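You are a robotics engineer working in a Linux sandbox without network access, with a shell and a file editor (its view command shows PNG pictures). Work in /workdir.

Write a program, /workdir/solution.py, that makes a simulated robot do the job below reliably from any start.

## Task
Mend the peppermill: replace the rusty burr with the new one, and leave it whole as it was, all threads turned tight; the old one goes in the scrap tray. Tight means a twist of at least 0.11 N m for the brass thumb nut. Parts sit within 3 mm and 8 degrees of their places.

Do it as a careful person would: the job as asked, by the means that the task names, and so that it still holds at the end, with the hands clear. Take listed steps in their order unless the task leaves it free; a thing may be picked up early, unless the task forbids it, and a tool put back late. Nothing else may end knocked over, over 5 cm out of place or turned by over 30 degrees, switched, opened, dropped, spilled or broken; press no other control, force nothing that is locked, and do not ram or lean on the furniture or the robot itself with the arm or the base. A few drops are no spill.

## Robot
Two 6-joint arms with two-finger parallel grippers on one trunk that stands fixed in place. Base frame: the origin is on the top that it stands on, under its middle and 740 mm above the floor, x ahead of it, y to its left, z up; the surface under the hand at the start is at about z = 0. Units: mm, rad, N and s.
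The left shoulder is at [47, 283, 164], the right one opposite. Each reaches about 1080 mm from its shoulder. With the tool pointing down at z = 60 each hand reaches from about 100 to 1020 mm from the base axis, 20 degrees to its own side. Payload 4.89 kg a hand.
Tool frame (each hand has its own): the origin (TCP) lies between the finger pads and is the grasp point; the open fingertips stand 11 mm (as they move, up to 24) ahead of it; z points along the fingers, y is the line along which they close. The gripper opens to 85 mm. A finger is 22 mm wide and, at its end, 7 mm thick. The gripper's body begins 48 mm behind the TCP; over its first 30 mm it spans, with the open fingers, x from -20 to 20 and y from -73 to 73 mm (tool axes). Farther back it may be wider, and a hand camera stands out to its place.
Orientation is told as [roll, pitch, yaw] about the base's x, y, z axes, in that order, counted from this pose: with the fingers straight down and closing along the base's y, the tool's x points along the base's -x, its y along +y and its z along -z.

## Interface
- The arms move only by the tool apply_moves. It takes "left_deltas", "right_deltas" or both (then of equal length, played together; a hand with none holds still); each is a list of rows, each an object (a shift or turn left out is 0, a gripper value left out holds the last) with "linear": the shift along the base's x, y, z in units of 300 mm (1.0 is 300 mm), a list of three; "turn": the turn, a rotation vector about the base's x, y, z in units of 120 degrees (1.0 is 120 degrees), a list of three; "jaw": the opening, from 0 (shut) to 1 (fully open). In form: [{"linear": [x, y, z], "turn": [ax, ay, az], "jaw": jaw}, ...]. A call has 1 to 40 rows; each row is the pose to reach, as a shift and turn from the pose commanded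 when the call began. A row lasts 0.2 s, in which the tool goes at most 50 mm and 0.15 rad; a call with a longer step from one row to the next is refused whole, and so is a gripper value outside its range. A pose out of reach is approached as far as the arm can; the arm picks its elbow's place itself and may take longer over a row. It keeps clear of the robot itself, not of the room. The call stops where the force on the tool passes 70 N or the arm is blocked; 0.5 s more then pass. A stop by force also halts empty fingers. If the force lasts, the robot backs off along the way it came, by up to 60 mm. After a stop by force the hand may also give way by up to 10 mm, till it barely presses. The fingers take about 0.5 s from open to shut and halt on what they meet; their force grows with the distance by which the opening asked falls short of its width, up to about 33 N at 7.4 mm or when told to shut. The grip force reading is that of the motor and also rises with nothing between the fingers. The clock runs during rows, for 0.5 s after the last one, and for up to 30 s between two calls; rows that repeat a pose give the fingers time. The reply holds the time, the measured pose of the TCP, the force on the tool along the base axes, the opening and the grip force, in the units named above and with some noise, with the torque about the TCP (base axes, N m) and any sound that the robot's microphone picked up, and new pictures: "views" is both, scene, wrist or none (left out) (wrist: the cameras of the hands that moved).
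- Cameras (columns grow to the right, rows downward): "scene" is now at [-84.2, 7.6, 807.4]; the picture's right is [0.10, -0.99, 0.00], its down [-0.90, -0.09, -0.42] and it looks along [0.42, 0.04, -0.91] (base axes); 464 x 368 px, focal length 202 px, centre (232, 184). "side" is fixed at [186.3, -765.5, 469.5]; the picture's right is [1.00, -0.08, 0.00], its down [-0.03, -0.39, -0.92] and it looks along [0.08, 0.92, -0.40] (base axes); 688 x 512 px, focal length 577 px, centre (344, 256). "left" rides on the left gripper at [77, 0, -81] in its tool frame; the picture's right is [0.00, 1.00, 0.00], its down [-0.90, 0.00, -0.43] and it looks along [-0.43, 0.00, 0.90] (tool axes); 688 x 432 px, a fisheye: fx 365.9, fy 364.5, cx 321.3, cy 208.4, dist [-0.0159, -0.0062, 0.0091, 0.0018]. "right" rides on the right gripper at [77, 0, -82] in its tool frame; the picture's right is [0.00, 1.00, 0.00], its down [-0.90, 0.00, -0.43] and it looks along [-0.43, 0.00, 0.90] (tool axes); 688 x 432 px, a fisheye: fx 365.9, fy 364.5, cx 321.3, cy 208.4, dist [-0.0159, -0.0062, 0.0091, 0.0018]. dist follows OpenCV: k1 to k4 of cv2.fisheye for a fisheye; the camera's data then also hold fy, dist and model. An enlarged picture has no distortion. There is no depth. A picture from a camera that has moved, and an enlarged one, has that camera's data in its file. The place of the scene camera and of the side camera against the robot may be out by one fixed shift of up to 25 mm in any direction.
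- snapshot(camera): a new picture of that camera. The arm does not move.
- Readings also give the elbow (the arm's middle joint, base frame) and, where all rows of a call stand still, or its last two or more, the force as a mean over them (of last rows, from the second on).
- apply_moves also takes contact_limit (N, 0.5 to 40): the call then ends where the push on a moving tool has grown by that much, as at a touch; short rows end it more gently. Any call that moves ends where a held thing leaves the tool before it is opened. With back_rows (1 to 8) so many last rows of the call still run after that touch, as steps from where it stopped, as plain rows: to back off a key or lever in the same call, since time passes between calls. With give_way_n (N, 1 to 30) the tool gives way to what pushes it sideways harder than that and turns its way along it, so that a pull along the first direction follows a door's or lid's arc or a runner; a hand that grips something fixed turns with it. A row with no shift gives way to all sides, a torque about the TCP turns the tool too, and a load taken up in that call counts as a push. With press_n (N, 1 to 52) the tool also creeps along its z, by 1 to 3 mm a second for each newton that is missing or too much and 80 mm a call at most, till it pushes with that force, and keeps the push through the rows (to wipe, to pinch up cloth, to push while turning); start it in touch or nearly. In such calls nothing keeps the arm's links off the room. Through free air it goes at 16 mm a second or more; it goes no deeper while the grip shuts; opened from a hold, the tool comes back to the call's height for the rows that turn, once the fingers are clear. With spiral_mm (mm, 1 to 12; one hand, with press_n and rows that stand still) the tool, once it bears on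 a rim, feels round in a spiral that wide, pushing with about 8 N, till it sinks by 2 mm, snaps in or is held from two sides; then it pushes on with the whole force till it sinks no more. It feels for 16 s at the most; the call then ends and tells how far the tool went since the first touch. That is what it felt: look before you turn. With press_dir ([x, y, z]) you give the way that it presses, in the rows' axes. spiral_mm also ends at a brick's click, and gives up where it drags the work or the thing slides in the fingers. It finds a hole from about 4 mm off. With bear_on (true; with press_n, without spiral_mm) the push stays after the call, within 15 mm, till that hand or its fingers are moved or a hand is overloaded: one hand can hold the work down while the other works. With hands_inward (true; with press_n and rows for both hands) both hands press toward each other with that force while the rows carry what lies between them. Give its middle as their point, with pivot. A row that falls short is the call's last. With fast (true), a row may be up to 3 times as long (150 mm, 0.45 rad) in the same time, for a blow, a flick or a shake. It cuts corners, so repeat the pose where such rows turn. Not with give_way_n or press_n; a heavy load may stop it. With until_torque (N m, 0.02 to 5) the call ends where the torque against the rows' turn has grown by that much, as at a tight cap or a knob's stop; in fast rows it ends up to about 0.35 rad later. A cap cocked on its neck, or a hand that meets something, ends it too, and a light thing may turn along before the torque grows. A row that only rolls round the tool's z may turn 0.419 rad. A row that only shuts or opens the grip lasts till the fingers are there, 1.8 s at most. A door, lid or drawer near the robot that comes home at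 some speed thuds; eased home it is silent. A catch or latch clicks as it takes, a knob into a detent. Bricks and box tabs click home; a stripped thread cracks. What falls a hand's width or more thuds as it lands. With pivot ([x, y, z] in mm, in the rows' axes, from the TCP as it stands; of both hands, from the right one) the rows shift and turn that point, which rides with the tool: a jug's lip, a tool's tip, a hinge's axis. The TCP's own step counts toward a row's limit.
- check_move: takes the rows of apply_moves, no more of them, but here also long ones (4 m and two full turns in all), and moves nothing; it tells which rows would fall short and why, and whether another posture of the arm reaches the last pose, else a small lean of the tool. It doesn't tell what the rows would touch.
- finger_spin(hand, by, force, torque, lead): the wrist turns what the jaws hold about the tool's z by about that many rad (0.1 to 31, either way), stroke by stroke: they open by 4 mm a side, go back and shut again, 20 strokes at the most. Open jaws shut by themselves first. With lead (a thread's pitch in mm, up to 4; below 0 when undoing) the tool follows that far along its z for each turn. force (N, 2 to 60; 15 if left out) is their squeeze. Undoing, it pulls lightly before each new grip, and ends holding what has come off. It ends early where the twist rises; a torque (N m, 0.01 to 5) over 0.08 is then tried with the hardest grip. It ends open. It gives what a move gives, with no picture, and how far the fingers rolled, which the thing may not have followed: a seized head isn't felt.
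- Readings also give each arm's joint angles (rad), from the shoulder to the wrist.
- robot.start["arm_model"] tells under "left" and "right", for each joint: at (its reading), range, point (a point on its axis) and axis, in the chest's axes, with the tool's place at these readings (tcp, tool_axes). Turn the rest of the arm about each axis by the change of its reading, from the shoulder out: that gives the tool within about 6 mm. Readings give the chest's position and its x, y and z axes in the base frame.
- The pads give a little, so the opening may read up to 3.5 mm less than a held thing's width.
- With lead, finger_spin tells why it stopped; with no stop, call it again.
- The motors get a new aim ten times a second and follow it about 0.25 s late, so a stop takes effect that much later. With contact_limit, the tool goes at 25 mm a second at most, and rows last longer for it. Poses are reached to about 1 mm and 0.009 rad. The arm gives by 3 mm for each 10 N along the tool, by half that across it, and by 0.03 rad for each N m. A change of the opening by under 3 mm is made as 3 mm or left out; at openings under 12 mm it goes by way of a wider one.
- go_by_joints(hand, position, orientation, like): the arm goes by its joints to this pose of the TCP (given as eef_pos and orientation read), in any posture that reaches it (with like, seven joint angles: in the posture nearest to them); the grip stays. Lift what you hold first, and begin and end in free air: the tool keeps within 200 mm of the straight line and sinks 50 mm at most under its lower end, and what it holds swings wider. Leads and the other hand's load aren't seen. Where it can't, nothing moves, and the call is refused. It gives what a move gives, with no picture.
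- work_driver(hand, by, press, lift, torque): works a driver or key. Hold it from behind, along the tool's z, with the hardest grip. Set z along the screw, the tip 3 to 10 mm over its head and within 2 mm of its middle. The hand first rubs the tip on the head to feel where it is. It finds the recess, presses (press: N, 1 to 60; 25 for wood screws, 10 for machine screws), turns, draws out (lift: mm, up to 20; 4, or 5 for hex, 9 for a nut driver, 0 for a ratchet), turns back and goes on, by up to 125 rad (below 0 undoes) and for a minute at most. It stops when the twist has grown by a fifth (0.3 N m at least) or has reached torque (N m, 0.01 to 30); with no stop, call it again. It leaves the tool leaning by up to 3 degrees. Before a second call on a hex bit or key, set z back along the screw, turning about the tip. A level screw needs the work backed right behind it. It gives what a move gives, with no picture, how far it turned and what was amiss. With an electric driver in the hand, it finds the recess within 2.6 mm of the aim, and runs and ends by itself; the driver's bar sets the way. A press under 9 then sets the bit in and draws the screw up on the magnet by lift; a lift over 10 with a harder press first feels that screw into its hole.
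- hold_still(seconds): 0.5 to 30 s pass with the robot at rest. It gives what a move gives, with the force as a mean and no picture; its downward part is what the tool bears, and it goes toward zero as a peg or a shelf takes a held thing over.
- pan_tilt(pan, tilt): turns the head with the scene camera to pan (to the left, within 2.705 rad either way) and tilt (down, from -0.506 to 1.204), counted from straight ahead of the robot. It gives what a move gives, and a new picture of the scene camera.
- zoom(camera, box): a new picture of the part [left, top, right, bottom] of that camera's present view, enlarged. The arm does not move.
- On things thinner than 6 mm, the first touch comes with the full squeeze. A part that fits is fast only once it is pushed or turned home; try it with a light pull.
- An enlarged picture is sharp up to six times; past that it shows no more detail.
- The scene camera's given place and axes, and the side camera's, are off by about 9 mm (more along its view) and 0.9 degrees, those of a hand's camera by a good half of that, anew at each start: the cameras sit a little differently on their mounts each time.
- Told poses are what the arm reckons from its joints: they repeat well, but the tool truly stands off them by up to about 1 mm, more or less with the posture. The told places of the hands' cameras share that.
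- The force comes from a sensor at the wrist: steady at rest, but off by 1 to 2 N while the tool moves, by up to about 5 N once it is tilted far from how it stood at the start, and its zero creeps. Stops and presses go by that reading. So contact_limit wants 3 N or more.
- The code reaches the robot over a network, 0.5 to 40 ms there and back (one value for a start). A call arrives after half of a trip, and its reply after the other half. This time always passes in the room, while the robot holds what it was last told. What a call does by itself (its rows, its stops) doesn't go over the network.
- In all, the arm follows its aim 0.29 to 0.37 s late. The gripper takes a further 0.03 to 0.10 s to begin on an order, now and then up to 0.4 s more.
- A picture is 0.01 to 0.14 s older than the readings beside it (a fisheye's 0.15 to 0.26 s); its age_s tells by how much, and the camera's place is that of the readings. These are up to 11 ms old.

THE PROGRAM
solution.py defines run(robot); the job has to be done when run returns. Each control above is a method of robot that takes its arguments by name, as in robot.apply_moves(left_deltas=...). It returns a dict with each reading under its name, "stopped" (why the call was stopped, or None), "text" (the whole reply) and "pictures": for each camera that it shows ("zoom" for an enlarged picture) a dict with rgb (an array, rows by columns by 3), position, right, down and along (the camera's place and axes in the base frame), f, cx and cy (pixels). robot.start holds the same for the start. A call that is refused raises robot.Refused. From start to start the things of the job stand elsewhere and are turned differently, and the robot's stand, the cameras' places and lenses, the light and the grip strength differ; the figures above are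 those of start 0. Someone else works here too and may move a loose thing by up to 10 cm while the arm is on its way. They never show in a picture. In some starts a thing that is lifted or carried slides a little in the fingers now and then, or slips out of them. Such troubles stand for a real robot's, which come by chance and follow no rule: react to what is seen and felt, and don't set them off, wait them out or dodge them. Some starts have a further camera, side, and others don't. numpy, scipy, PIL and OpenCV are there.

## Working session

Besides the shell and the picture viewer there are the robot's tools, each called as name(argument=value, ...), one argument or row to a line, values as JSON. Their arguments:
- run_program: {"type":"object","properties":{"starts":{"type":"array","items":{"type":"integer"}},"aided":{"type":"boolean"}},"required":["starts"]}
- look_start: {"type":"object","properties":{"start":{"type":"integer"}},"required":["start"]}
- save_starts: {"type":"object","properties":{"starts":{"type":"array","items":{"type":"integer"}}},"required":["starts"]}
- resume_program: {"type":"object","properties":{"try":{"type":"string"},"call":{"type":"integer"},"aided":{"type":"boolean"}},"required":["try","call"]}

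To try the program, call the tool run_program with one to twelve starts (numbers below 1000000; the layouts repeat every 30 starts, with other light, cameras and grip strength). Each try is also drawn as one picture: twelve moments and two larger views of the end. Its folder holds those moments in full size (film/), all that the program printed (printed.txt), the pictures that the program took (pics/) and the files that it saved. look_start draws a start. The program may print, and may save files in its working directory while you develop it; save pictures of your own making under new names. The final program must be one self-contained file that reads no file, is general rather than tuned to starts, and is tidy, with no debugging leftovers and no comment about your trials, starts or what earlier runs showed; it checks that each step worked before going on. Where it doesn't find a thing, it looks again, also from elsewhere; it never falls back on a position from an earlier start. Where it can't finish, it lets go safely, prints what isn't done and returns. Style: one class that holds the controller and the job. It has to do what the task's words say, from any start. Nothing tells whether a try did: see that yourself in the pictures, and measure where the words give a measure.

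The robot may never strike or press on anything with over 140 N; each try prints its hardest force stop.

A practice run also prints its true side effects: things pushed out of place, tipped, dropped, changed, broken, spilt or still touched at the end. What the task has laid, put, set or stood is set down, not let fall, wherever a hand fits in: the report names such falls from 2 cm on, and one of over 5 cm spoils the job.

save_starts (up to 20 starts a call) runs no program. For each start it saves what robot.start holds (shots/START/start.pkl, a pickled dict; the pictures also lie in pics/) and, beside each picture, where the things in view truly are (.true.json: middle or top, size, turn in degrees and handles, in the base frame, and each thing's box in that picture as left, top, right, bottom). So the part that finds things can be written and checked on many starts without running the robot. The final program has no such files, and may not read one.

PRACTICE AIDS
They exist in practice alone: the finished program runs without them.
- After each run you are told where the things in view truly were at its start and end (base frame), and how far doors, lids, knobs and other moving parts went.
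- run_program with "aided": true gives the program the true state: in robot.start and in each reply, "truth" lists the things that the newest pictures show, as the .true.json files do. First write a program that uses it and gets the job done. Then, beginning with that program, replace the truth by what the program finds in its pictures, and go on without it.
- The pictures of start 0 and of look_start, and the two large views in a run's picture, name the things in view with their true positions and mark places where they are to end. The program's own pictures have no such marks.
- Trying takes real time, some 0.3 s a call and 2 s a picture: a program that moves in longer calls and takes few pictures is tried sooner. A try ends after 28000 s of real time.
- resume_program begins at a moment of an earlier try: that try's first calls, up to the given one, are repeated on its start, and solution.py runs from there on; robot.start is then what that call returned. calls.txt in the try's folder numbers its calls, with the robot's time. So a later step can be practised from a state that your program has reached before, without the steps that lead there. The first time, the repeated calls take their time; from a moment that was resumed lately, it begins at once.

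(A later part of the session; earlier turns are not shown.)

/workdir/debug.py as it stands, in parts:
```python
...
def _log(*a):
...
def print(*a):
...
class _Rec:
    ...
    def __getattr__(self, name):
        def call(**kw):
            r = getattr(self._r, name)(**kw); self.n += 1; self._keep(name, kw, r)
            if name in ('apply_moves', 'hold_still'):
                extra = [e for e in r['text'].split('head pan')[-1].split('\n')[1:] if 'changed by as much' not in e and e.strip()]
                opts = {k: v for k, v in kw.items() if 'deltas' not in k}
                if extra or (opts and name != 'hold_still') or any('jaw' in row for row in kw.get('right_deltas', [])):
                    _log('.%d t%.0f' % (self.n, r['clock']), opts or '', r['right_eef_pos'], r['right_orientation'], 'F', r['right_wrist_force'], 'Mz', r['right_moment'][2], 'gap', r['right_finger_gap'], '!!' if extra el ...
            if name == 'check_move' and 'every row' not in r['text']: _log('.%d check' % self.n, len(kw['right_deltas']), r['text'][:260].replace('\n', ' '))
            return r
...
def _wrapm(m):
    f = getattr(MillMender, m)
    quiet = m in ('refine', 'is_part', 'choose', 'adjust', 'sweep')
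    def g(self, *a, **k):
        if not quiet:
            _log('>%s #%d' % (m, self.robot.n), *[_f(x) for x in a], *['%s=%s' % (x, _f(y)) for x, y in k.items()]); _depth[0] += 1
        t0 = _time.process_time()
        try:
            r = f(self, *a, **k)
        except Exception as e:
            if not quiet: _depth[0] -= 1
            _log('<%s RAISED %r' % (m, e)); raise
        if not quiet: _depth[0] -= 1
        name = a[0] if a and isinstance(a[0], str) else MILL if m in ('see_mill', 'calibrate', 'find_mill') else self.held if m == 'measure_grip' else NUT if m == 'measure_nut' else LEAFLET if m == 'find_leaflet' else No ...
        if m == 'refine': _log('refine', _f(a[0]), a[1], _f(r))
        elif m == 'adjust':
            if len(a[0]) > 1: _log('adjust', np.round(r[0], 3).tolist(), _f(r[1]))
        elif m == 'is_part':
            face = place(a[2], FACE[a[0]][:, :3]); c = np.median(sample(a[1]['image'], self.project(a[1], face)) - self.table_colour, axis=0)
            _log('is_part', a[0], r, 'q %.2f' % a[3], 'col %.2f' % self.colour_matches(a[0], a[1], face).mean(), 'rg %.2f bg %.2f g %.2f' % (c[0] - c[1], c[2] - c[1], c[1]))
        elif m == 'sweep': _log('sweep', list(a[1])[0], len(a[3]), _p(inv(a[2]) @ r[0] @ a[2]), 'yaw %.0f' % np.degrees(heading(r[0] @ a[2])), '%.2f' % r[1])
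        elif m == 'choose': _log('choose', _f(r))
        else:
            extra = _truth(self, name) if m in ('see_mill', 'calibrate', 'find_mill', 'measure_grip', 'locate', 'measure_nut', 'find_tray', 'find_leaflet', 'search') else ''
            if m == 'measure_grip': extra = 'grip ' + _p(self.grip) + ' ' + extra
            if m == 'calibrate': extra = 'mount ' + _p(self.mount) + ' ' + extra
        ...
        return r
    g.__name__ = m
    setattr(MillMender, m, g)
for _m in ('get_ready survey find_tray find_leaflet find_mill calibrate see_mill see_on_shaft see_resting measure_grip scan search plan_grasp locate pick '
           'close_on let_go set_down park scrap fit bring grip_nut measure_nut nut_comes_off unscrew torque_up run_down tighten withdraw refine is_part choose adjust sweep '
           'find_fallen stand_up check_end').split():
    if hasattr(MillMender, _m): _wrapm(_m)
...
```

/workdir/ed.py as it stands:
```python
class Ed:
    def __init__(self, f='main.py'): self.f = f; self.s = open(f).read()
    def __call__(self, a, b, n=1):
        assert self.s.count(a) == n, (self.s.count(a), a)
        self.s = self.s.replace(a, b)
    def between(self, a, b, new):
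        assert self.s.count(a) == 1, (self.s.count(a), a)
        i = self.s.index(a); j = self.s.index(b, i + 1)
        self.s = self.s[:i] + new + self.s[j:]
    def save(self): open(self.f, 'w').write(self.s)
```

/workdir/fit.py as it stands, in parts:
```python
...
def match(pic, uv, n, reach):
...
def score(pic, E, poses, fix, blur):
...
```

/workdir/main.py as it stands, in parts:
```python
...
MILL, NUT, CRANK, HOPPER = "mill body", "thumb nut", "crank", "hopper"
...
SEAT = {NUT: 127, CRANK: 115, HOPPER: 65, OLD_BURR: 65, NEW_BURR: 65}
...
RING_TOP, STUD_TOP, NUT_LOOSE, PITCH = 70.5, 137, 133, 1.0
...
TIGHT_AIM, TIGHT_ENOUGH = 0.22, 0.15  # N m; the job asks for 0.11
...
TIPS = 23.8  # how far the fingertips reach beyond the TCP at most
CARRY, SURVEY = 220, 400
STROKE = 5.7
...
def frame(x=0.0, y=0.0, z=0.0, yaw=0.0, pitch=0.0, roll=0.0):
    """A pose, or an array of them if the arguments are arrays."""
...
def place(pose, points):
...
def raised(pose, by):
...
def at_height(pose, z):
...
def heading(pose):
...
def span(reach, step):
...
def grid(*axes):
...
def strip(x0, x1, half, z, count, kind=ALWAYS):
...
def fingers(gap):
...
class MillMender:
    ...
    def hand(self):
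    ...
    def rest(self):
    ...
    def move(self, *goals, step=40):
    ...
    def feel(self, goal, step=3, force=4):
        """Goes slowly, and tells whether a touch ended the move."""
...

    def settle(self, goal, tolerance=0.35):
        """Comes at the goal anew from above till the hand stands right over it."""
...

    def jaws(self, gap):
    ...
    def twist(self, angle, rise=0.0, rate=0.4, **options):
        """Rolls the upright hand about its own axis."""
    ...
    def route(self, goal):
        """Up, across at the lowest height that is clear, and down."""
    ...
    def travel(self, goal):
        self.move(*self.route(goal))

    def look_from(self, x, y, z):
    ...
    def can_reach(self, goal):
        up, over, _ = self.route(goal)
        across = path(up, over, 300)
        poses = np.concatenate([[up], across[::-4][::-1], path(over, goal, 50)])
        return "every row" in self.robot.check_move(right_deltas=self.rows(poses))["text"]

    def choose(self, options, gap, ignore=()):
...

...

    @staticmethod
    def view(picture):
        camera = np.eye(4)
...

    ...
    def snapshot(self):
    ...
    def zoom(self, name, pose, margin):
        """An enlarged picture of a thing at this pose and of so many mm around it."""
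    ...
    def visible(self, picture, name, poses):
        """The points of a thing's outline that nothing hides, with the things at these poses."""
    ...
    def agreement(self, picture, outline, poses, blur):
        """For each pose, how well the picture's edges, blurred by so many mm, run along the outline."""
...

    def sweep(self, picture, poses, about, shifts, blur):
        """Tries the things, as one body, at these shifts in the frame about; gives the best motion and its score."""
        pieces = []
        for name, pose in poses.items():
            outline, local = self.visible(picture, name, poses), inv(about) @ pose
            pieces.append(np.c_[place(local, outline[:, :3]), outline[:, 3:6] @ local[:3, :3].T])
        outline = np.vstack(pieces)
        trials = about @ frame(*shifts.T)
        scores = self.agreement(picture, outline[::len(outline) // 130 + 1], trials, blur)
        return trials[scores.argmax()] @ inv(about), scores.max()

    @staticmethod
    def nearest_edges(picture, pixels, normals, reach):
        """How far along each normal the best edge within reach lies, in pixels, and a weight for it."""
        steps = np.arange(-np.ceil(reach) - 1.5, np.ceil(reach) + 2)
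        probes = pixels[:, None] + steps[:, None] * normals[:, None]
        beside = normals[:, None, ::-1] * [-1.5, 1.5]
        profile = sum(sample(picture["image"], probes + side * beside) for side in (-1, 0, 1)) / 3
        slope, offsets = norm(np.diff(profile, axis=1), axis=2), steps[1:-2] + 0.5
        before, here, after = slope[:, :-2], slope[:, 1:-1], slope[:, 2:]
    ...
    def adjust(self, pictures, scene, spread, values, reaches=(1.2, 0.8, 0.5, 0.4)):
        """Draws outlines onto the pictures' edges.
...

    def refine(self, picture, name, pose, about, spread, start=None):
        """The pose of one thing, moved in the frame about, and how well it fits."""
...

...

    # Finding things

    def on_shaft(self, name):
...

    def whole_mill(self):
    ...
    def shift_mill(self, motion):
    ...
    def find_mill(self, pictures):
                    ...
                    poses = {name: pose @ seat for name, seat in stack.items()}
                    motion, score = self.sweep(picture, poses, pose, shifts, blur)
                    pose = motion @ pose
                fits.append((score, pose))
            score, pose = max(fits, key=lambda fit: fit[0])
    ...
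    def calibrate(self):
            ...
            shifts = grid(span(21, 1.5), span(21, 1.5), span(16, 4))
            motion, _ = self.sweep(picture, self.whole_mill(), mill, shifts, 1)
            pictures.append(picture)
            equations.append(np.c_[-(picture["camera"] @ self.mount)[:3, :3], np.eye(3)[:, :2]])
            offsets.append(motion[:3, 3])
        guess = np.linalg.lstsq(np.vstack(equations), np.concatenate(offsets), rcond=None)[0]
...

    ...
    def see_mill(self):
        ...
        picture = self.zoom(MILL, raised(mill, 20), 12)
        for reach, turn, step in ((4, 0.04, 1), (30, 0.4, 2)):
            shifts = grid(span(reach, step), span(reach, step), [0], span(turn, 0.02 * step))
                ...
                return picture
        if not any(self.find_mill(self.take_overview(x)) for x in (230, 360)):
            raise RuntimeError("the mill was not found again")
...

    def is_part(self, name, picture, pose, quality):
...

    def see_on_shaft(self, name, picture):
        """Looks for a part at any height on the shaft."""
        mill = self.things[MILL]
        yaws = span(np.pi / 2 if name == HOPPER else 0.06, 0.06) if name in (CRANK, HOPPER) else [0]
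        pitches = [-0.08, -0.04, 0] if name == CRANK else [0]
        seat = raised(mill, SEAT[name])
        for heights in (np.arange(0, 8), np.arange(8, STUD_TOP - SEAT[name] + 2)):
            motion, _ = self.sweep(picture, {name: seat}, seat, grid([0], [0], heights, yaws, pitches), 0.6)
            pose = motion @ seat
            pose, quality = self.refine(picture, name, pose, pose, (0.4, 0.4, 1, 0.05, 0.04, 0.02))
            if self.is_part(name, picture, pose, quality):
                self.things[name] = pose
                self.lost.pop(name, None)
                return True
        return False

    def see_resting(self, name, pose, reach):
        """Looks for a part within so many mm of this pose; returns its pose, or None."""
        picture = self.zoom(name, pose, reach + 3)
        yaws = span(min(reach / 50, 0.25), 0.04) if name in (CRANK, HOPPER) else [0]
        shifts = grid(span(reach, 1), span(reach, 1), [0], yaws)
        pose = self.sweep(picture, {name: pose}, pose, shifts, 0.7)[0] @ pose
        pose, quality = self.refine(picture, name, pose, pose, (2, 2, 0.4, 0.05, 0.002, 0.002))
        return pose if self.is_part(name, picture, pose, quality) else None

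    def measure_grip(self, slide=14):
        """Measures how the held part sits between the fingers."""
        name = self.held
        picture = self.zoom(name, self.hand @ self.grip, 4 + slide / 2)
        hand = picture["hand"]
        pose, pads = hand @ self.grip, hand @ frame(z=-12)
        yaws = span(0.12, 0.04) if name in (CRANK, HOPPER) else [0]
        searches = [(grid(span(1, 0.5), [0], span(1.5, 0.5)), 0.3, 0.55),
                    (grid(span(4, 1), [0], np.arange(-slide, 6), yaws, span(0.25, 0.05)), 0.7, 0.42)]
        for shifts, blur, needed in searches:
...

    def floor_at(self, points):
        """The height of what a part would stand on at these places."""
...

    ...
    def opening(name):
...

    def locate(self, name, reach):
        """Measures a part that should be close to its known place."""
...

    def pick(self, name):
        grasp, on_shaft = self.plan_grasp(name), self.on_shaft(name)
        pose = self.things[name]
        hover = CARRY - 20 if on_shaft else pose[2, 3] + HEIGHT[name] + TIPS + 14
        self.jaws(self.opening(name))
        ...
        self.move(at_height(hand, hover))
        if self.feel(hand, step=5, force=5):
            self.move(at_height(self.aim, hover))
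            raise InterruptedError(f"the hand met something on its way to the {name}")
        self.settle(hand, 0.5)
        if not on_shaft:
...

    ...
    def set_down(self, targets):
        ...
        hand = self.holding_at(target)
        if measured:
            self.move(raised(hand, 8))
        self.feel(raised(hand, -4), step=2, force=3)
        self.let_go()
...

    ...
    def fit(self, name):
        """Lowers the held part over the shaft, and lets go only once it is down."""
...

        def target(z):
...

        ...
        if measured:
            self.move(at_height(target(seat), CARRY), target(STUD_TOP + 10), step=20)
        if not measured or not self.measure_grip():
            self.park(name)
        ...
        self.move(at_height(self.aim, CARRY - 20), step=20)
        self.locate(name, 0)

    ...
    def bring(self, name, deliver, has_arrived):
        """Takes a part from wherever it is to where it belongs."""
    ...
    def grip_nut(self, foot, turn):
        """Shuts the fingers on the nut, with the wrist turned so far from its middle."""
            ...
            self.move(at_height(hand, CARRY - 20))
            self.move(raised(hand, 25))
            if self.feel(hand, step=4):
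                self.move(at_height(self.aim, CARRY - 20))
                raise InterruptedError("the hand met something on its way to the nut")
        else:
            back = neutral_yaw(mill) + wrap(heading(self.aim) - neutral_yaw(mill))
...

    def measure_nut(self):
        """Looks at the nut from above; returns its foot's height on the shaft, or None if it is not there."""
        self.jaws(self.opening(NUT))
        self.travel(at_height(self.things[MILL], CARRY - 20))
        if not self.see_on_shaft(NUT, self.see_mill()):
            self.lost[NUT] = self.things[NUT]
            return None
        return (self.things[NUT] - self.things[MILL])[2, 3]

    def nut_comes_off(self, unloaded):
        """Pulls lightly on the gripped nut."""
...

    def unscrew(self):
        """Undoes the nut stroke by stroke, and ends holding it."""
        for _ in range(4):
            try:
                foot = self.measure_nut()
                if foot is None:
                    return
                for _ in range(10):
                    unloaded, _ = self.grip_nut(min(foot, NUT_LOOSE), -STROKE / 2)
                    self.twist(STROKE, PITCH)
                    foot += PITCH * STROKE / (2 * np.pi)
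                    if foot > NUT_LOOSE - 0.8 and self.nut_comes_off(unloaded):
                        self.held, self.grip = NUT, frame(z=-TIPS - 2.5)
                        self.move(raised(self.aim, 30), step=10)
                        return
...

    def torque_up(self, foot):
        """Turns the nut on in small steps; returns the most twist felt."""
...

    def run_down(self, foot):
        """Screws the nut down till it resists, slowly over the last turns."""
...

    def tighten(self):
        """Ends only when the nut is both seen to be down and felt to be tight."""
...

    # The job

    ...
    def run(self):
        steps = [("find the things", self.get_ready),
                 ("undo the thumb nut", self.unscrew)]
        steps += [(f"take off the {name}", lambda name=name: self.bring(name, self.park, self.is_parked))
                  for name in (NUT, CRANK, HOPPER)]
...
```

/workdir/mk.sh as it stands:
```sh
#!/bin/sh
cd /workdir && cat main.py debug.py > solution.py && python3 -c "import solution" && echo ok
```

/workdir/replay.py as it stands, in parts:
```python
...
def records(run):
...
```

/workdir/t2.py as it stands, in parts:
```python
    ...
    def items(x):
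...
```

```bash
cd /workdir && python3 - <<'EOF'
import replay
for run, a in (('022_start5', 262), ('022_start1', 270)):
    R = replay.records(run)
    for i in range(a, len(R)):
        for t in R[i][2].get('truth') or []:
            if t['name'] == 'mill crank' and R[i][2]['pictures']: print(run, i, t['centre'], t['yaw'], t['tilt'], t['foot_top_z'], [p['file'] for p in R[i][2]['pictures'].values()])
EOF
./lg.sh 022_start5 303 365 130 | grep "^\.\|torque_up" | awk '{$2=""; print}' | sed "s/{'until_torque': 0.08}/U/"
```

```text
022_start5 265 [209.0, 68.0, 128.0] -94.0 5 [110.0, 146.0] ['runs/022_start5/pics/304_zoom.png']
022_start5 270 [209.0, 68.0, 128.0] -94.0 5 [110.0, 146.0] ['runs/022_start5/pics/309_zoom.png']
022_start5 274 [209.0, 68.0, 128.0] -94.0 5 [110.0, 146.0] ['runs/022_start5/pics/313_zoom.png']
022_start5 280 [209.0, 68.0, 128.0] -94.0 5 [110.0, 146.0] ['runs/022_start5/pics/320_zoom.png']
022_start5 282 [209.0, 68.0, 128.0] -94.0 5 [110.0, 146.0] ['runs/022_start5/pics/322_zoom.png']
022_start5 285 [209.0, 68.0, 128.0] -94.0 5 [110.0, 146.0] ['runs/022_start5/pics/325_zoom.png']
022_start5 294 [209.0, 69.0, 128.0] -93.0 5 [110.0, 146.0] ['runs/022_start5/pics/334_zoom.png']
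022_start5 298 [209.0, 69.0, 128.0] -93.0 5 [110.0, 146.0] ['runs/022_start5/pics/339_zoom.png']
022_start5 302 [209.0, 69.0, 128.0] -93.0 5 [110.0, 146.0] ['runs/022_start5/pics/343_zoom.png']
022_start5 365 [213.0, 69.0, 130.0] -86.0 0 [115.0, 145.0] ['runs/022_start5/pics/410_zoom.png']
022_start1 273 [449.0, 81.0, 128.0] -37.0 5 [110.0, 146.0] ['runs/022_start1/pics/312_zoom.png']
022_start1 278 [449.0, 81.0, 128.0] -37.0 5 [110.0, 146.0] ['runs/022_start1/pics/317_zoom.png']
022_start1 282 [449.0, 81.0, 128.0] -37.0 5 [110.0, 146.0] ['runs/022_start1/pics/322_zoom.png']
022_start1 288 [449.0, 81.0, 128.0] -37.0 5 [110.0, 146.0] ['runs/022_start1/pics/328_zoom.png']
022_start1 290 [449.0, 81.0, 128.0] -37.0 5 [110.0, 146.0] ['runs/022_start1/pics/330_zoom.png']
022_start1 293 [449.0, 81.0, 128.0] -37.0 5 [110.0, 146.0] ['runs/022_start1/pics/333_zoom.png']
022_start1 297 [449.0, 81.0, 128.0] -37.0 5 [110.0, 146.0] ['runs/022_start1/pics/337_zoom.png']
022_start1 301 [449.0, 81.0, 128.0] -37.0 5 [110.0, 146.0] ['runs/022_start1/pics/341_zoom.png']
022_start1 305 [449.0, 81.0, 128.0] -37.0 5 [110.0, 146.0] ['runs/022_start1/pics/346_zoom.png']
022_start1 377 [447.0, 80.0, 130.0] -40.0 0 [115.0, 145.0] ['runs/022_start1/pics/422_zoom.png']
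.303  [212 99.2 200.8] [-0.002 0.004 1.513] F [-0.4 0.1 0.9] Mz 0.01 gap 36.5
.306  {c4} [211.6 99.5 159.1] [-0.002 -0.004 -2.384] F [-0.6 0.2 0.7] Mz 0.02 gap 36.5
.308  [211.9 99.3 159.4] [-0.002 -0.002 -2.384] F [-0.3 0.1 0.8] Mz 0.01 gap 25
.309  U [212 99.5 159] [-0.003 -0.002 1.054] F [0.1 -0.1 0.5] Mz 0.03 gap 25
.310  U [211.9 99.3 158.3] [-0.002 -0.002 -1.796] F [-0.1 0.3 0.7] Mz 0.03 gap 25
.311  [211.9 99.3 158.3] [-0.002 -0.002 -1.796] F [-0.3 0.2 0.6] Mz 0 gap 35.8
.315  [211.9 99.3 158.5] [-0.002 -0.002 -2.381] F [0.2 0.4 0.3] Mz 0.01 gap 25
.316  U [211.9 99.5 158.1] [-0.004 -0.002 1.054] F [-0.1 0.1 0.2] Mz 0.02 gap 25
.317  U [211.9 99.2 157.9] [-0.002 -0.004 -1.798] F [-0.2 -0.3 0.4] Mz 0.03 gap 25
.318  [211.9 99.2 157.9] [-0.002 -0.004 -1.798] F [-0.3 0.1 0.4] Mz 0.01 gap 35.8
.322  [211.8 99.2 157.6] [-0.002 0 -2.382] F [0.1 -0.7 0.7] Mz 0 gap 25
.323  U [211.9 99.6 156.9] [-0.003 0 1.053] F [0 0.2 1] Mz 0.02 gap 25
.324  U [211.9 99.4 156.4] [-0.002 0 -1.799] F [-0.4 0.2 0.9] Mz 0.03 gap 25
.325  [211.9 99.5 156.4] [-0.002 0 -1.799] F [-0.8 0.2 0.5] Mz 0.01 gap 36.8
.329  [211.8 99.5 156.4] [0.002 -0.004 -2.382] F [0 0.2 0.8] Mz 0 gap 24.3
.330  U [211.9 99.7 156] [-0.004 0.002 1.056] F [0.2 0.3 0.6] Mz 0.02 gap 24.3
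.331  U [211.9 99.3 155.4] [-0.002 0.002 -1.796] F [-0.2 0.2 0.6] Mz 0.02 gap 24.3
.332  [211.8 99.3 155.4] [-0.002 0.002 -1.796] F [-0.5 0.1 0.8] Mz 0 gap 36.5
.336  [211.8 99.3 155.7] [0 -0.002 -2.382] F [0.6 -0.4 0.6] Mz 0.01 gap 24
.337  U [211.9 99.5 155.2] [-0.002 -0.002 1.056] F [0 -0.3 0.6] Mz 0.02 gap 24
.338  U [211.9 99.3 154.7] [-0.001 -0.003 -1.795] F [-0.2 0 1.1] Mz 0.02 gap 24
.339  [211.9 99.3 154.7] [-0.001 -0.003 -1.795] F [0 0.5 0.7] Mz 0.02 gap 36.5
.343  [211.7 99.2 155.1] [-0.002 -0.002 -2.377] F [0 -0.1 1] Mz 0.02 gap 24.3
.344  U [212 99.6 154.6] [-0.002 -0.002 1.058] F [-0.4 0.2 0.7] Mz 0.03 gap 24.3
.345  U [211.9 99.2 154.2] [0 -0.003 -1.792] F [-0.1 0.2 0.5] Mz 0.01 gap 24.3
.346  [211.9 99.1 154.2] [-0.005 0.004 -1.792] F [-0.3 0.4 0.3] Mz 0.02 gap 36.8
.351  [211.7 99.1 153.8] [0.002 0 -2.382] F [-0.1 -0.7 1.1] Mz 0.02 gap 25
.352  U [212 99.5 153.3] [0 0 1.054] F [-0.1 -0.1 0.2] Mz 0.01 gap 25
.353  U [212.3 99.5 153] [0 0 0.288] F [-0.3 0.2 0.7] Mz -0.09 gap 25 !! stopped in row 11 (right hand):
>torque_up  127
.354  [212.3 99.4 152.9] [0 0 0.288] F [0.1 0.1 0.9] Mz 0.01 gap 36.8
.358  [212 99.5 152.9] [0.002 0 1.555] F [-1.6 0.2 0.8] Mz 0 gap 25
<torque_up  cpu 0
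.362  [211.9 99.5 152.8] [0 0 1.403] F [-0.2 -0.2 0.7] Mz 0.01 gap 41.6
```

```bash
cd /workdir && SQ=1 python3 mont.py v/a.png 4 420 runs/022_start5/pics/304_zoom.png runs/022_start5/pics/343_zoom.png runs/022_start5/pics/410_zoom.png $(ls runs/022_start5/pics/*zoom.png | sed -n 12p); ls runs/022_start5/pics/*zoom.png | sed -n 12p
```

```text
runs/022_start5/pics/140_zoom.png
```

View /workdir/v/a.png

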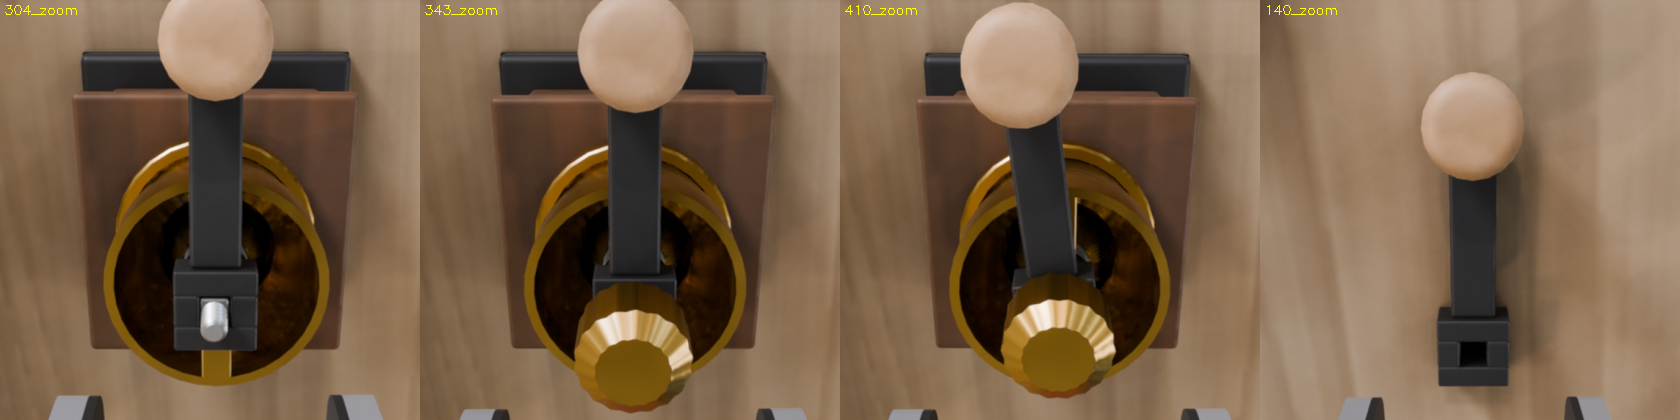

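```bash
cd /workdir && tail -3 runs/022_start5/calls.txt; cat main.py debug.py > solution.py; cat >> solution.py <<'EOF'

def run(robot):
    global _LOG
    _LOG = open('log.txt', 'w')
    rec = _Rec(robot)
    class J(MillMender):
        def __init__(self, robot):
            self.robot = robot; self.state = robot.hold_still(seconds=0.5); self.aim = self.hand; self.held = None
    j = J(rec)
    def T():
        t = {x['name']: x for x in robot.snapshot(camera='right')['truth']}
        print([(n[-5:], t[n]['centre'], t[n]['yaw']) for n in ('peppermill body', 'mill crank', 'brass thumb nut') if n in t])
    mill = frame(211.4, 99.3, 0, np.radians(86.4))
    T()
    j.jaws(46)
    j.move(mill @ frame(-60, 0, 200))
    j.move(mill @ frame(-60, 0, 157))
    T()
    for g in (43, 40, 37, 34, 31, 28, 25):
        j.jaws(g); j.rest(); print(g, j.gap, j.state['right_mean force'], j.state['right_grip_force']); T()
    j.jaws(46); j.move(mill @ frame(-60, 0, 200)); j.move(mill @ frame(0, 0, 200)); T()
EOF
```

```text
365 513.7 s zoom
366 514.9 s apply_moves
367 516.3 s apply_moves
```

resume_program(
  try="022_start5",
  call=365,
  aided=true,
)

```text
start 5: the program ran to its end; ended at 538 s after 31 calls; force stops 0; side effects: none; picture: runs/023_start5/film.png
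truly, at the start (base frame, mm): peppermill body middle [211.0, 100.0, 69.0], turned -94.0 degrees; new burr middle [229.0, -177.0, 19.0], turned -114.0 degrees; brass hopper middle [211.0, 100.0, 89.0], turned -94.0 degrees; mill crank middle [209.0, 69.0, 130.0], turned -94.0 degrees; brass thumb nut middle [211.0, 100.0, 137.0], turned -94.0 degrees; rusty burr middle [211.0, 100.0, 79.0], turned -94.0 degrees; mill scrap top [222.0, 345.0, 4.0], turned -113.0 degrees; peppermill leaflet middle [445.0, 55.0, 133.0], turned -86.0 degrees; blue spares tray middle [229.0, -177.0, 6.0], turned -114.0 degrees; scrap tray middle [222.0, 345.0, 11.0], turned -113.0 degrees
truly, at the end (base frame, mm): peppermill body middle [211.0, 100.0, 69.0], turned -94.0 degrees; new burr middle [210.0, 100.0, 79.0], turned -99.0 degrees; brass hopper middle [210.0, 99.0, 89.0], turned -94.0 degrees; mill crank middle [210.0, 69.0, 130.0], turned -91.0 degrees; brass thumb nut middle [211.0, 100.0, 136.0], turned -118.0 degrees; rusty burr middle [223.0, 345.0, 18.0], turned -77.0 degrees; mill scrap top [222.0, 345.0, 4.0], turned -113.0 degrees; peppermill leaflet middle [445.0, 55.0, 133.0], turned -86.0 degrees; scrap tray middle [222.0, 345.0, 11.0], turned -113.0 degrees; blue spares tray middle [229.0, -177.0, 6.0], turned -114.0 degrees
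[(' body', [211.0, 100.0, 69.0], -94.0), ('crank', [213.0, 69.0, 130.0], -86.0), ('b nut', [211.0, 100.0, 136.0], -114.0)]
[(' body', [211.0, 100.0, 69.0], -94.0), ('crank', [213.0, 69.0, 130.0], -86.0), ('b nut', [211.0, 100.0, 136.0], -114.0)]
43 43.5 [-0.27, 0.22, 0.79] 0.2
[(' body', [211.0, 100.0, 69.0], -94.0), ('crank', [213.0, 69.0, 130.0], -86.0), ('b nut', [211.0, 100.0, 136.0], -114.0)]
40 40.3 [-0.22, 0.22, 0.77] 0.0
[(' body', [211.0, 100.0, 69.0], -94.0), ('crank', [213.0, 69.0, 130.0], -86.0), ('b nut', [211.0, 100.0, 136.0], -114.0)]
37 37.8 [-0.24, 0.24, 0.74] 0.1
[(' body', [211.0, 100.0, 69.0], -94.0), ('crank', [213.0, 69.0, 130.0], -86.0), ('b nut', [211.0, 100.0, 136.0], -114.0)]
34 34.9 [1.73, -0.39, 1.11] 1.1
[(' body', [211.0, 100.0, 69.0], -94.0), ('crank', [213.0, 69.0, 130.0], -87.0), ('b nut', [211.0, 100.0, 136.0], -114.0)]
31 31.4 [2.16, -1.11, 1.36] 1.6
[(' body', [211.0, 100.0, 69.0], -94.0), ('crank', [212.0, 69.0, 130.0], -88.0), ('b nut', [211.0, 100.0, 136.0], -115.0)]
28 28.8 [2.98, -2.22, 1.09] 1.6
[(' body', [211.0, 100.0, 69.0], -94.0), ('crank', [211.0, 69.0, 130.0], -89.0), ('b nut', [211.0, 100.0, 136.0], -117.0)]
25 25.6 [2.46, -1.75, 1.25] 2.1
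[(' body', [211.0, 100.0, 69.0], -94.0), ('crank', [210.0, 69.0, 130.0], -91.0), ('b nut', [211.0, 100.0, 136.0], -118.0)]
[(' body', [211.0, 100.0, 69.0], -94.0), ('crank', [210.0, 69.0, 130.0], -91.0), ('b nut', [211.0, 100.0, 136.0], -118.0)]
```

```bash
cd /workdir && cat > x_torque.py <<'EOF'

def run(robot):
    global _LOG
    _LOG = open('log.txt', 'w')
    rec = _Rec(robot)
    class J(MillMender):
        def __init__(self, robot):
            self.robot = robot; self.state = robot.hold_still(seconds=0.5); self.aim = self.hand; self.held = None
    j = J(rec)
    def T():
        t = {x['name']: x for x in robot.zoom(camera='right', box=[200, 50, 450, 300])['truth']}
        return [t[n]['yaw'] for n in ('peppermill body', 'mill crank', 'brass thumb nut') if n in t]
    j.things = {MILL: frame(*j.hand[:2, 3], 0, heading(j.hand))}
    _, m0 = j.grip_nut(127, 0)
    print(T())
    for sign, n in PLAN:
        for k in range(n):
            j.twist(sign * 0.03, rate=0.03); m = j.state['right_moment'][2] - m0
            print('%+d hand %.1f M %.2f' % (sign, np.degrees(heading(j.hand)), m), T())
    j.jaws(42); j.move(raised(j.aim, 50))
EOF
(cat main.py debug.py x_torque.py; echo "PLAN = [(1, 10), (-1, 18), (1, 14)]") > solution.py; tail -3 runs/022_start8/calls.txt
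```

```text
345 510.6 s zoom
346 511.9 s apply_moves
347 513.4 s apply_moves
```

resume_program(
  try="022_start5",
  call=365,
  aided=true,
)

```text
start 5: the program ran to its end; ended at 560 s after 94 calls; force stops 0; side effects: none; picture: runs/024_start5/film.png
truly, at the start (base frame, mm): peppermill body middle [211.0, 100.0, 69.0], turned -94.0 degrees; new burr middle [229.0, -177.0, 19.0], turned -114.0 degrees; brass hopper middle [211.0, 100.0, 89.0], turned -94.0 degrees; mill crank middle [209.0, 69.0, 130.0], turned -94.0 degrees; brass thumb nut middle [211.0, 100.0, 137.0], turned -94.0 degrees; rusty burr middle [211.0, 100.0, 79.0], turned -94.0 degrees; mill scrap top [222.0, 345.0, 4.0], turned -113.0 degrees; peppermill leaflet middle [445.0, 55.0, 133.0], turned -86.0 degrees; blue spares tray middle [229.0, -177.0, 6.0], turned -114.0 degrees; scrap tray middle [222.0, 345.0, 11.0], turned -113.0 degrees
truly, at the end (base frame, mm): peppermill body middle [211.0, 100.0, 69.0], turned -94.0 degrees; new burr middle [211.0, 100.0, 79.0], turned -98.0 degrees; brass hopper middle [210.0, 100.0, 89.0], turned -94.0 degrees; mill crank middle [213.0, 69.0, 130.0], turned -87.0 degrees; brass thumb nut middle [211.0, 100.0, 137.0], turned -95.0 degrees; rusty burr middle [223.0, 345.0, 18.0], turned -77.0 degrees; mill scrap top [222.0, 345.0, 4.0], turned -113.0 degrees; peppermill leaflet middle [445.0, 55.0, 133.0], turned -86.0 degrees; scrap tray middle [222.0, 345.0, 11.0], turned -113.0 degrees; blue spares tray middle [229.0, -177.0, 6.0], turned -114.0 degrees
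[-94.0, -86.0, -114.0]
+1 hand 61.5 M -0.16 [-94.0, -86.0, -113.0]
+1 hand 63.5 M -0.12 [-94.0, -86.0, -111.0]
+1 hand 65.0 M -0.10 [-94.0, -86.0, -109.0]
+1 hand 67.0 M -0.06 [-94.0, -86.0, -107.0]
+1 hand 68.6 M -0.05 [-94.0, -86.0, -106.0]
+1 hand 70.4 M -0.03 [-94.0, -86.0, -104.0]
+1 hand 71.9 M -0.04 [-94.0, -86.0, -103.0]
+1 hand 73.7 M -0.03 [-94.0, -86.0, -101.0]
+1 hand 75.7 M -0.02 [-94.0, -87.0, -99.0]
+1 hand 77.3 M -0.02 [-94.0, -87.0, -97.0]
-1 hand 75.8 M 0.03 [-94.0, -87.0, -99.0]
-1 hand 74.0 M 0.04 [-94.0, -87.0, -100.0]
-1 hand 72.5 M 0.04 [-94.0, -87.0, -102.0]
-1 hand 70.5 M 0.05 [-94.0, -87.0, -104.0]
-1 hand 68.9 M 0.07 [-94.0, -87.0, -105.0]
-1 hand 67.3 M 0.07 [-94.0, -87.0, -107.0]
-1 hand 65.3 M 0.11 [-94.0, -87.0, -109.0]
-1 hand 63.9 M 0.14 [-94.0, -87.0, -110.0]
-1 hand 62.0 M 0.12 [-94.0, -87.0, -111.0]
-1 hand 60.1 M 0.11 [-94.0, -87.0, -111.0]
-1 hand 58.5 M 0.05 [-94.0, -87.0, -111.0]
-1 hand 56.7 M 0.06 [-94.0, -87.0, -111.0]
-1 hand 55.3 M 0.13 [-94.0, -87.0, -111.0]
-1 hand 53.8 M 0.18 [-94.0, -87.0, -112.0]
-1 hand 51.8 M 0.19 [-94.0, -87.0, -114.0]
-1 hand 50.2 M 0.22 [-94.0, -87.0, -115.0]
-1 hand 48.5 M 0.25 [-94.0, -87.0, -116.0]
-1 hand 47.0 M 0.28 [-94.0, -87.0, -117.0]
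+1 hand 47.6 M -0.18 [-94.0, -87.0, -117.0]
+1 hand 49.4 M -0.23 [-94.0, -87.0, -116.0]
+1 hand 51.1 M -0.18 [-94.0, -87.0, -114.0]
+1 hand 53.0 M -0.13 [-94.0, -87.0, -112.0]
+1 hand 55.0 M -0.11 [-94.0, -87.0, -110.0]
+1 hand 56.4 M -0.08 [-94.0, -87.0, -109.0]
+1 hand 58.4 M -0.06 [-94.0, -87.0, -107.0]
+1 hand 59.8 M -0.04 [-94.0, -87.0, -106.0]
+1 hand 61.9 M -0.03 [-94.0, -87.0, -103.0]
+1 hand 63.5 M -0.03 [-94.0, -87.0, -102.0]
+1 hand 65.2 M -0.03 [-94.0, -87.0, -100.0]
+1 hand 66.8 M -0.01 [-94.0, -87.0, -99.0]
+1 hand 68.6 M -0.01 [-94.0, -87.0, -97.0]
+1 hand 70.4 M -0.01 [-94.0, -87.0, -95.0]
```

```bash
cd /workdir && cat > x2.py <<'EOF'

def run(robot):
    global _LOG
    _LOG = open('log.txt', 'w')
    rec = _Rec(robot)
    class J(MillMender):
        def __init__(self, robot):
            self.robot = robot; self.state = robot.hold_still(seconds=0.5); self.aim = self.hand; self.held = None
    j = J(rec)
    def T():
        t = {x['name']: x for x in robot.zoom(camera='right', box=[100, 0, 550, 400])['truth']}
        return [(t[n]['yaw'], t[n]['tilt'], t[n]['foot_top_z'][0]) for n in ('peppermill body', 'mill crank', 'brass thumb nut') if n in t]
    j.things = {MILL: frame(212.0, 99.6, -0.3, 1.51)}
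    print(T())
    for foot in (128.6, 127.7):
        j.grip_nut(foot, STROKE / 2)
        print('grip', T())
        for k in range(8):
            s = j.twist(-STROKE / 8, -PITCH / 8, 0.08, until_torque=0.08)
            print(s, j.state['right_moment'][2], T())
            if s: break
EOF
cat main.py debug.py x2.py > solution.py
```

```text
(no output)
```

resume_program(
  try="022_start5",
  call=338,
  aided=true,
)

```text
start 5: the program ran to its end; ended at 508 s after 40 calls; force stops 0; side effects: mill nut is still touched; picture: runs/025_start5/film.png
truly, at the start (base frame, mm): peppermill body middle [211.0, 100.0, 69.0], turned -94.0 degrees; new burr middle [229.0, -177.0, 19.0], turned -114.0 degrees; brass hopper middle [211.0, 100.0, 89.0], turned -94.0 degrees; mill crank middle [209.0, 69.0, 130.0], turned -94.0 degrees; brass thumb nut middle [211.0, 100.0, 137.0], turned -94.0 degrees; rusty burr middle [211.0, 100.0, 79.0], turned -94.0 degrees; mill scrap top [222.0, 345.0, 4.0], turned -113.0 degrees; peppermill leaflet middle [445.0, 55.0, 133.0], turned -86.0 degrees; blue spares tray middle [229.0, -177.0, 6.0], turned -114.0 degrees; scrap tray middle [222.0, 345.0, 11.0], turned -113.0 degrees
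truly, at the end (base frame, mm): peppermill body middle [211.0, 100.0, 69.0], turned -93.0 degrees; new burr middle [211.0, 100.0, 79.0], turned -98.0 degrees; brass hopper middle [211.0, 100.0, 89.0], turned -94.0 degrees; mill crank middle [210.0, 70.0, 130.0], turned -94.0 degrees; brass thumb nut middle [211.0, 100.0, 137.0], turned -109.0 degrees; rusty burr middle [223.0, 345.0, 18.0], turned -77.0 degrees; mill scrap top [222.0, 345.0, 4.0], turned -113.0 degrees; peppermill leaflet middle [445.0, 55.0, 133.0], turned -86.0 degrees; scrap tray middle [222.0, 345.0, 11.0], turned -113.0 degrees; blue spares tray middle [229.0, -177.0, 6.0], turned -114.0 degrees
[(-94.0, 0, 0.0), (-93.0, 5, 110.0), (63.0, 0, 128.0)]
grip [(-93.0, 0, 0.0), (-93.0, 5, 110.0), (63.0, 0, 128.0)]
False 0.03 [(-93.0, 0, 0.0), (-93.0, 5, 110.0), (22.0, 0, 128.0)]
False 0.02 [(-93.0, 0, 0.0), (-93.0, 5, 110.0), (-19.0, 0, 128.0)]
False 0.03 [(-93.0, 0, 0.0), (-93.0, 4, 110.0), (-60.0, 0, 128.0)]
False 0.02 [(-93.0, 0, 0.0), (-93.0, 4, 110.0), (-101.0, 0, 128.0)]
False 0.03 [(-93.0, 0, 0.0), (-93.0, 4, 111.0), (-142.0, 0, 128.0)]
False 0.03 [(-94.0, 0, 0.0), (-93.0, 3, 111.0), (177.0, 0, 128.0)]
False 0.03 [(-94.0, 0, 0.0), (-92.0, 3, 112.0), (136.0, 0, 128.0)]
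False 0.02 [(-94.0, 0, 0.0), (-92.0, 2, 112.0), (95.0, 0, 128.0)]
grip [(-93.0, 0, 0.0), (-92.0, 2, 112.0), (95.0, 0, 128.0)]
False 0.01 [(-93.0, 0, 0.0), (-93.0, 2, 113.0), (54.0, 0, 127.0)]
False 0.03 [(-93.0, 0, 0.0), (-93.0, 1, 114.0), (13.0, 0, 127.0)]
False 0.02 [(-93.0, 0, 0.0), (-93.0, 1, 114.0), (-28.0, 0, 127.0)]
False 0.02 [(-93.0, 0, 0.0), (-94.0, 0, 115.0), (-68.0, 0, 127.0)]
True 0.07 [(-93.0, 0, 0.0), (-94.0, 0, 115.0), (-109.0, 0, 127.0)]
```

```bash
cd /workdir && ls runs | tail -5 && wc -l main.py && python3 -c "import main" && python3 draw.py 022_start4 35 39
```

```text
022_start8
022_start9
023_start5
024_start5
025_start5
1109 main.py
replay ended (36, 'apply_moves')
35 runs/022_start4/pics/044_zoom.png (688, 688, 3) 0.246
replay ended (40, 'check_move')
39 runs/022_start4/pics/049_zoom.png (688, 688, 3) 0.231
```

View /workdir/v/a.png

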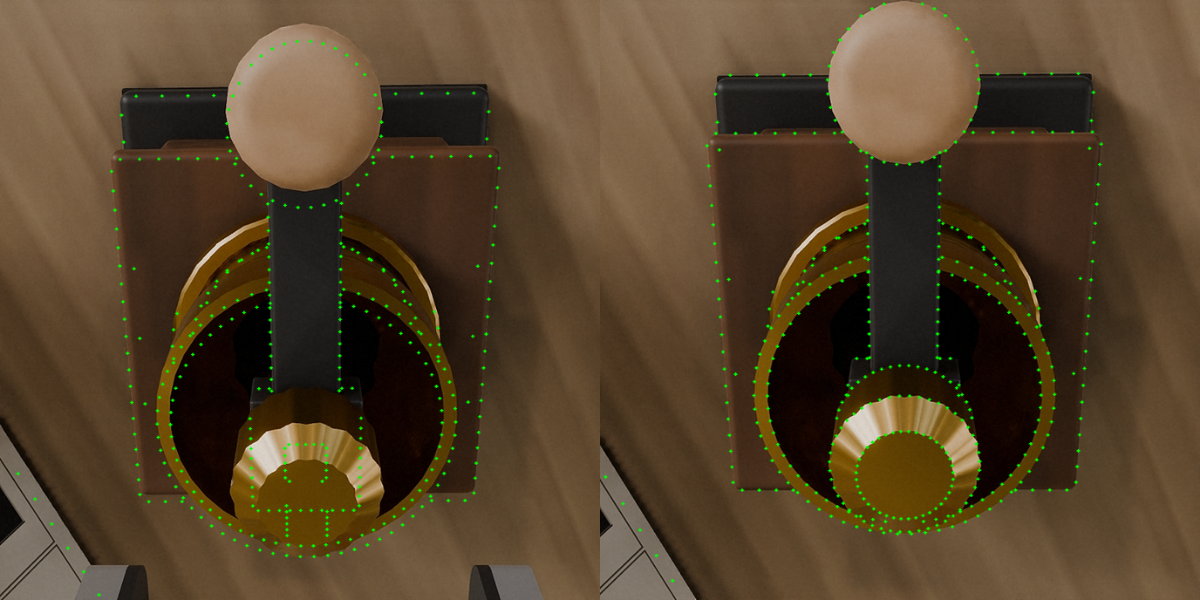

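```bash
cd /workdir && cp main.py v/main_v1.py && python3 - <<'EOF'
from ed import Ed
rep = Ed()
rep.between("    def sweep(", "    @staticmethod\n    def nearest_edges", '''    def sweep(self, picture, poses, about, shifts, blur):
        """Tries the things, as one body, at these shifts in the frame about.

        Returns the few best shifts that differ from each other, and the best score.
        """
        pieces = []
        for name, pose in poses.items():
            outline, local = self.visible(picture, name, poses), inv(about) @ pose
            pieces.append(np.c_[place(local, outline[:, :3]), outline[:, 3:6] @ local[:3, :3].T])
        outline = np.vstack(pieces)
        shifts = np.pad(shifts, ((0, 0), (0, 6 - shifts.shape[1])))
        scores = self.agreement(picture, outline[::len(outline) // 130 + 1], about @ frame(*shifts.T), blur)
        best, left = [], shifts[np.argsort(-scores)]
        while len(left) and len(best) < 4:
            best.append(left[0])
            left = left[norm((left - left[0]) * [1, 1, 1, 15, 15, 15], axis=1) > 2.5 * blur]
        return best, scores.max()

''')
rep.between("    def refine(", "    # Finding things", '''    def match(self, picture, name, pose, about, shifts, blur, spread):
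        """The pose of one thing, searched for by shifts in the frame about, and how well it fits."""
        def scene(values):
            return self.mount, {name: about @ frame(*values) @ inv(about) @ pose}

        starts = [np.zeros(6)] + self.sweep(picture, {name: pose}, about, shifts, blur)[0]
        fits = [self.adjust([picture], scene, np.array(spread, float), start) for start in starts]
        values, quality = max(fits, key=lambda fit: fit[1] - 0.005 * norm(fit[0] / spread))
        return scene(values)[1][name], quality

''')
rep("""                    motion, score = self.sweep(picture, poses, pose, shifts, blur)
                    pose = motion @ pose
""", """                    best, score = self.sweep(picture, poses, pose, shifts, blur)
                    pose = pose @ frame(*best[0])
""")
rep("""            motion, _ = self.sweep(picture, self.whole_mill(), mill, shifts, 1)
""", """            best, _ = self.sweep(picture, self.whole_mill(), mill, shifts, 1)
""")
rep("offsets.append(motion[:3, 3])", "offsets.append(mill[:3, :3] @ best[0][:3])")
rep.between("        for reach, turn, step in ((4, 0.04, 1)", "        if not any(self.find_mill", '''        for reach, turn, step, needed in ((4, 0.04, 1, 0.6), (30, 0.4, 2, 0.45)):
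            shifts = grid(span(reach, step), span(reach, step), [0], span(turn, 0.02 * step))
            pose, quality = self.match(picture, MILL, mill, mill, shifts, 0.7 * step, (reach, reach, 0.2, turn, 1e-5, 1e-5))
            if quality > needed:
                self.shift_mill(pose @ inv(mill))
                return picture
''')
rep.between("    def see_on_shaft(", "    def floor_at(", '''    def see_on_shaft(self, name, picture):
        """Looks for a part at any height on the shaft."""
        seat, turn = raised(self.things[MILL], SEAT[name]), {HOPPER: np.pi / 2, CRANK: 0.18}.get(name, 0.01)
        pitches = [-0.08, -0.04, 0] if name == CRANK else [0]
        for heights in (np.arange(0, 8), np.arange(8, STUD_TOP - SEAT[name] + 2)):
            shifts = grid([0], [0], heights, span(turn, 0.06), pitches)
            pose, quality = self.match(picture, name, seat, seat, shifts, 0.6, (0.4, 0.4, 30, turn, 0.05, 0.02))
            if self.is_part(name, picture, pose, quality):
                self.things[name] = pose
                self.lost.pop(name, None)
                return True
        return False

    def see_resting(self, name, pose, reach):
        """Looks for a part within so many mm of this pose; returns its pose, or None."""
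        picture = self.zoom(name, pose, reach + 3)
        turn = min(reach / 50, 0.25) if name in (CRANK, HOPPER) else 0.01
        shifts = grid(span(reach, 1), span(reach, 1), [0], span(turn, 0.04))
        pose, quality = self.match(picture, name, pose, pose, shifts, 0.7, (reach, reach, 0.4, turn, 0.002, 0.002))
        return pose if self.is_part(name, picture, pose, quality) else None

    def measure_grip(self, slide=14):
        """Measures how the held part sits between the fingers."""
        name = self.held
        picture = self.zoom(name, self.hand @ self.grip, 4 + slide / 2)
        pose, pads = self.hand @ self.grip, self.hand @ frame(z=-12)
        turn = 0.12 if name in (CRANK, HOPPER) else 0.01
        shifts = grid(span(4, 1), [0], np.arange(-slide, 6), span(turn, 0.04), span(0.25, 0.05))
        pose, quality = self.match(picture, name, pose, pads, shifts, 0.7, (1, 0.3, 5, turn, 0.06, 0.005))
        if quality > 0.5:
            self.grip = inv(self.hand) @ pose
        return quality > 0.5

''')
# guarded descents
rep("""    def settle(""", '''    def lower(self, goal):
        """Goes down slowly where nothing should be in the way, and backs off if something is."""
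        start = self.aim
        if self.feel(goal, step=8, force=6):
            self.move(start, step=20)
            raise InterruptedError("the hand was stopped on its way down")

    def settle(''')
rep("""        self.move(*self.route(goal))
""", """        up, over, _ = self.route(goal)
        self.move(up, over, at_height(goal, max(goal[2, 3], CARRY - 20)))
        if goal[2, 3] < CARRY - 21:
            self.lower(goal)
""")
rep("""        if self.feel(hand, step=5, force=5):
            self.move(at_height(self.aim, hover))
            raise InterruptedError(f"the hand met something on its way to the {name}")
""", """        self.lower(hand)
""")
rep("""    def pick(self, name):
        grasp, on_shaft""", """    def pick(self, name):
        if name == NUT and self.on_shaft(NUT):
            return self.unscrew()
        grasp, on_shaft""")
rep("""        if measured:
            self.move(raised(hand, 8))
""", """        if measured:
            self.lower(raised(hand, 8))
""")
rep("""            self.move(at_height(target(seat), CARRY), target(STUD_TOP + 10), step=20)
""", """            self.move(at_height(target(seat), CARRY), step=20)
            self.lower(target(STUD_TOP + 10))
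""")
rep("""            self.move(raised(hand, 25))
            if self.feel(hand, step=4):
                self.move(at_height(self.aim, CARRY - 20))
                raise InterruptedError("the hand met something on its way to the nut")
""", """            self.lower(hand)
""")
rep.between("    def measure_nut(", "    def nut_comes_off(", '''    def measure_nut(self):
        """Looks at the nut from above; returns its foot's height on the shaft."""
        self.jaws(self.opening(NUT))
        self.travel(at_height(self.things[MILL], CARRY - 20))
        return (self.locate(NUT) - self.things[MILL])[2, 3]

''')
rep("def locate(self, name, reach):", "def locate(self, name, reach=0):")
rep("self.locate(name, 0)", "self.locate(name)")
rep.between("    def unscrew(", "    def torque_up(", '''    def unscrew(self):
        """Undoes the nut stroke by stroke, and ends holding it."""
        foot = self.measure_nut()
        for _ in range(10):
            unloaded, _ = self.grip_nut(min(foot, NUT_LOOSE), -STROKE / 2)
            self.twist(STROKE, PITCH)
            foot += PITCH * STROKE / (2 * np.pi)
            if foot > NUT_LOOSE - 0.8 and self.nut_comes_off(unloaded):
                self.held, self.grip = NUT, frame(z=-TIPS - 2.5)
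                self.move(raised(self.aim, 30), step=10)
                return
        raise InterruptedError("the nut did not come off")

''')
rep.between("    def tighten(", "    # The job", '''    def crank_is_straight(self):
        self.locate(CRANK)
        return abs(heading(inv(self.things[MILL]) @ self.things[CRANK])) < 0.06

    def straighten_crank(self):
        """Eases the nut, and centres the crank in its play by closing the fingers round its knob."""
        self.grip_nut(SEAT[NUT], 0)
        self.twist(0.5, rate=0.1)
        self.jaws(46)
        knob = self.things[MILL] @ frame(x=-60, z=SEAT[CRANK] + 18 + TIPS)
        self.travel(knob)
        for gap in (36, 29, 23, 46):
            self.jaws(gap)
        self.move(at_height(self.aim, CARRY - 20), step=20)

    def tighten(self):
        """Ends only when the nut is felt to be tight and seen to be down, on a straight crank."""
        twist = 0
        for _ in range(8):
            try:
                self.bring(NUT, self.fit, self.is_fitted)
                foot = self.measure_nut()
                if foot < SEAT[NUT] + 1 and twist >= TIGHT_ENOUGH:
                    if self.crank_is_straight():
                        return
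                    self.straighten_crank()
                twist = 0
                self.run_down(foot)
                twist = self.torque_up(SEAT[NUT])
            except InterruptedError as setback:
                print(f"{setback}; trying again")
        raise RuntimeError("the nut did not come tight on a straight crank")

''')
rep("""        steps = [("find the things", self.get_ready),
                 ("undo the thumb nut", self.unscrew)]
""", """        steps = [("find the things", self.get_ready)]
""")
rep.save()
rep = Ed('debug.py')
rep("quiet = m in ('refine',", "quiet = m in ('match',")
rep("if m == 'refine': _log('refine',", "if m == 'match': _log('match',")
rep("withdraw refine is_part", "withdraw match is_part")
rep("'find_fallen stand_up check_end'", "'find_fallen stand_up check_end crank_is_straight straighten_crank'")
rep.between("        elif m == 'sweep':", "        elif m == 'choose':", "        elif m == 'sweep':\n            if len(a[1]) > 1: _log('sweep', np.round(r[0][0], 2).tolist(), '%.2f' % r[1])\n")
rep("if 'changed by as much' not in e and e.strip()]", "if 'changed by as much' not in e and 'stops so far' not in e and e.strip()]")
rep.save()
EOF
./mk.sh; grep -n "def on_shaft" -A4 main.py
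```

```text
ok
535:    def on_shaft(self, name):
536-        foot = (inv(self.things[MILL]) @ self.things[name])[:3, 3]
537-        return name in self.resting() and norm(foot[:2]) < 7 and foot[2] > 55
538-
539-    def whole_mill(self):
```

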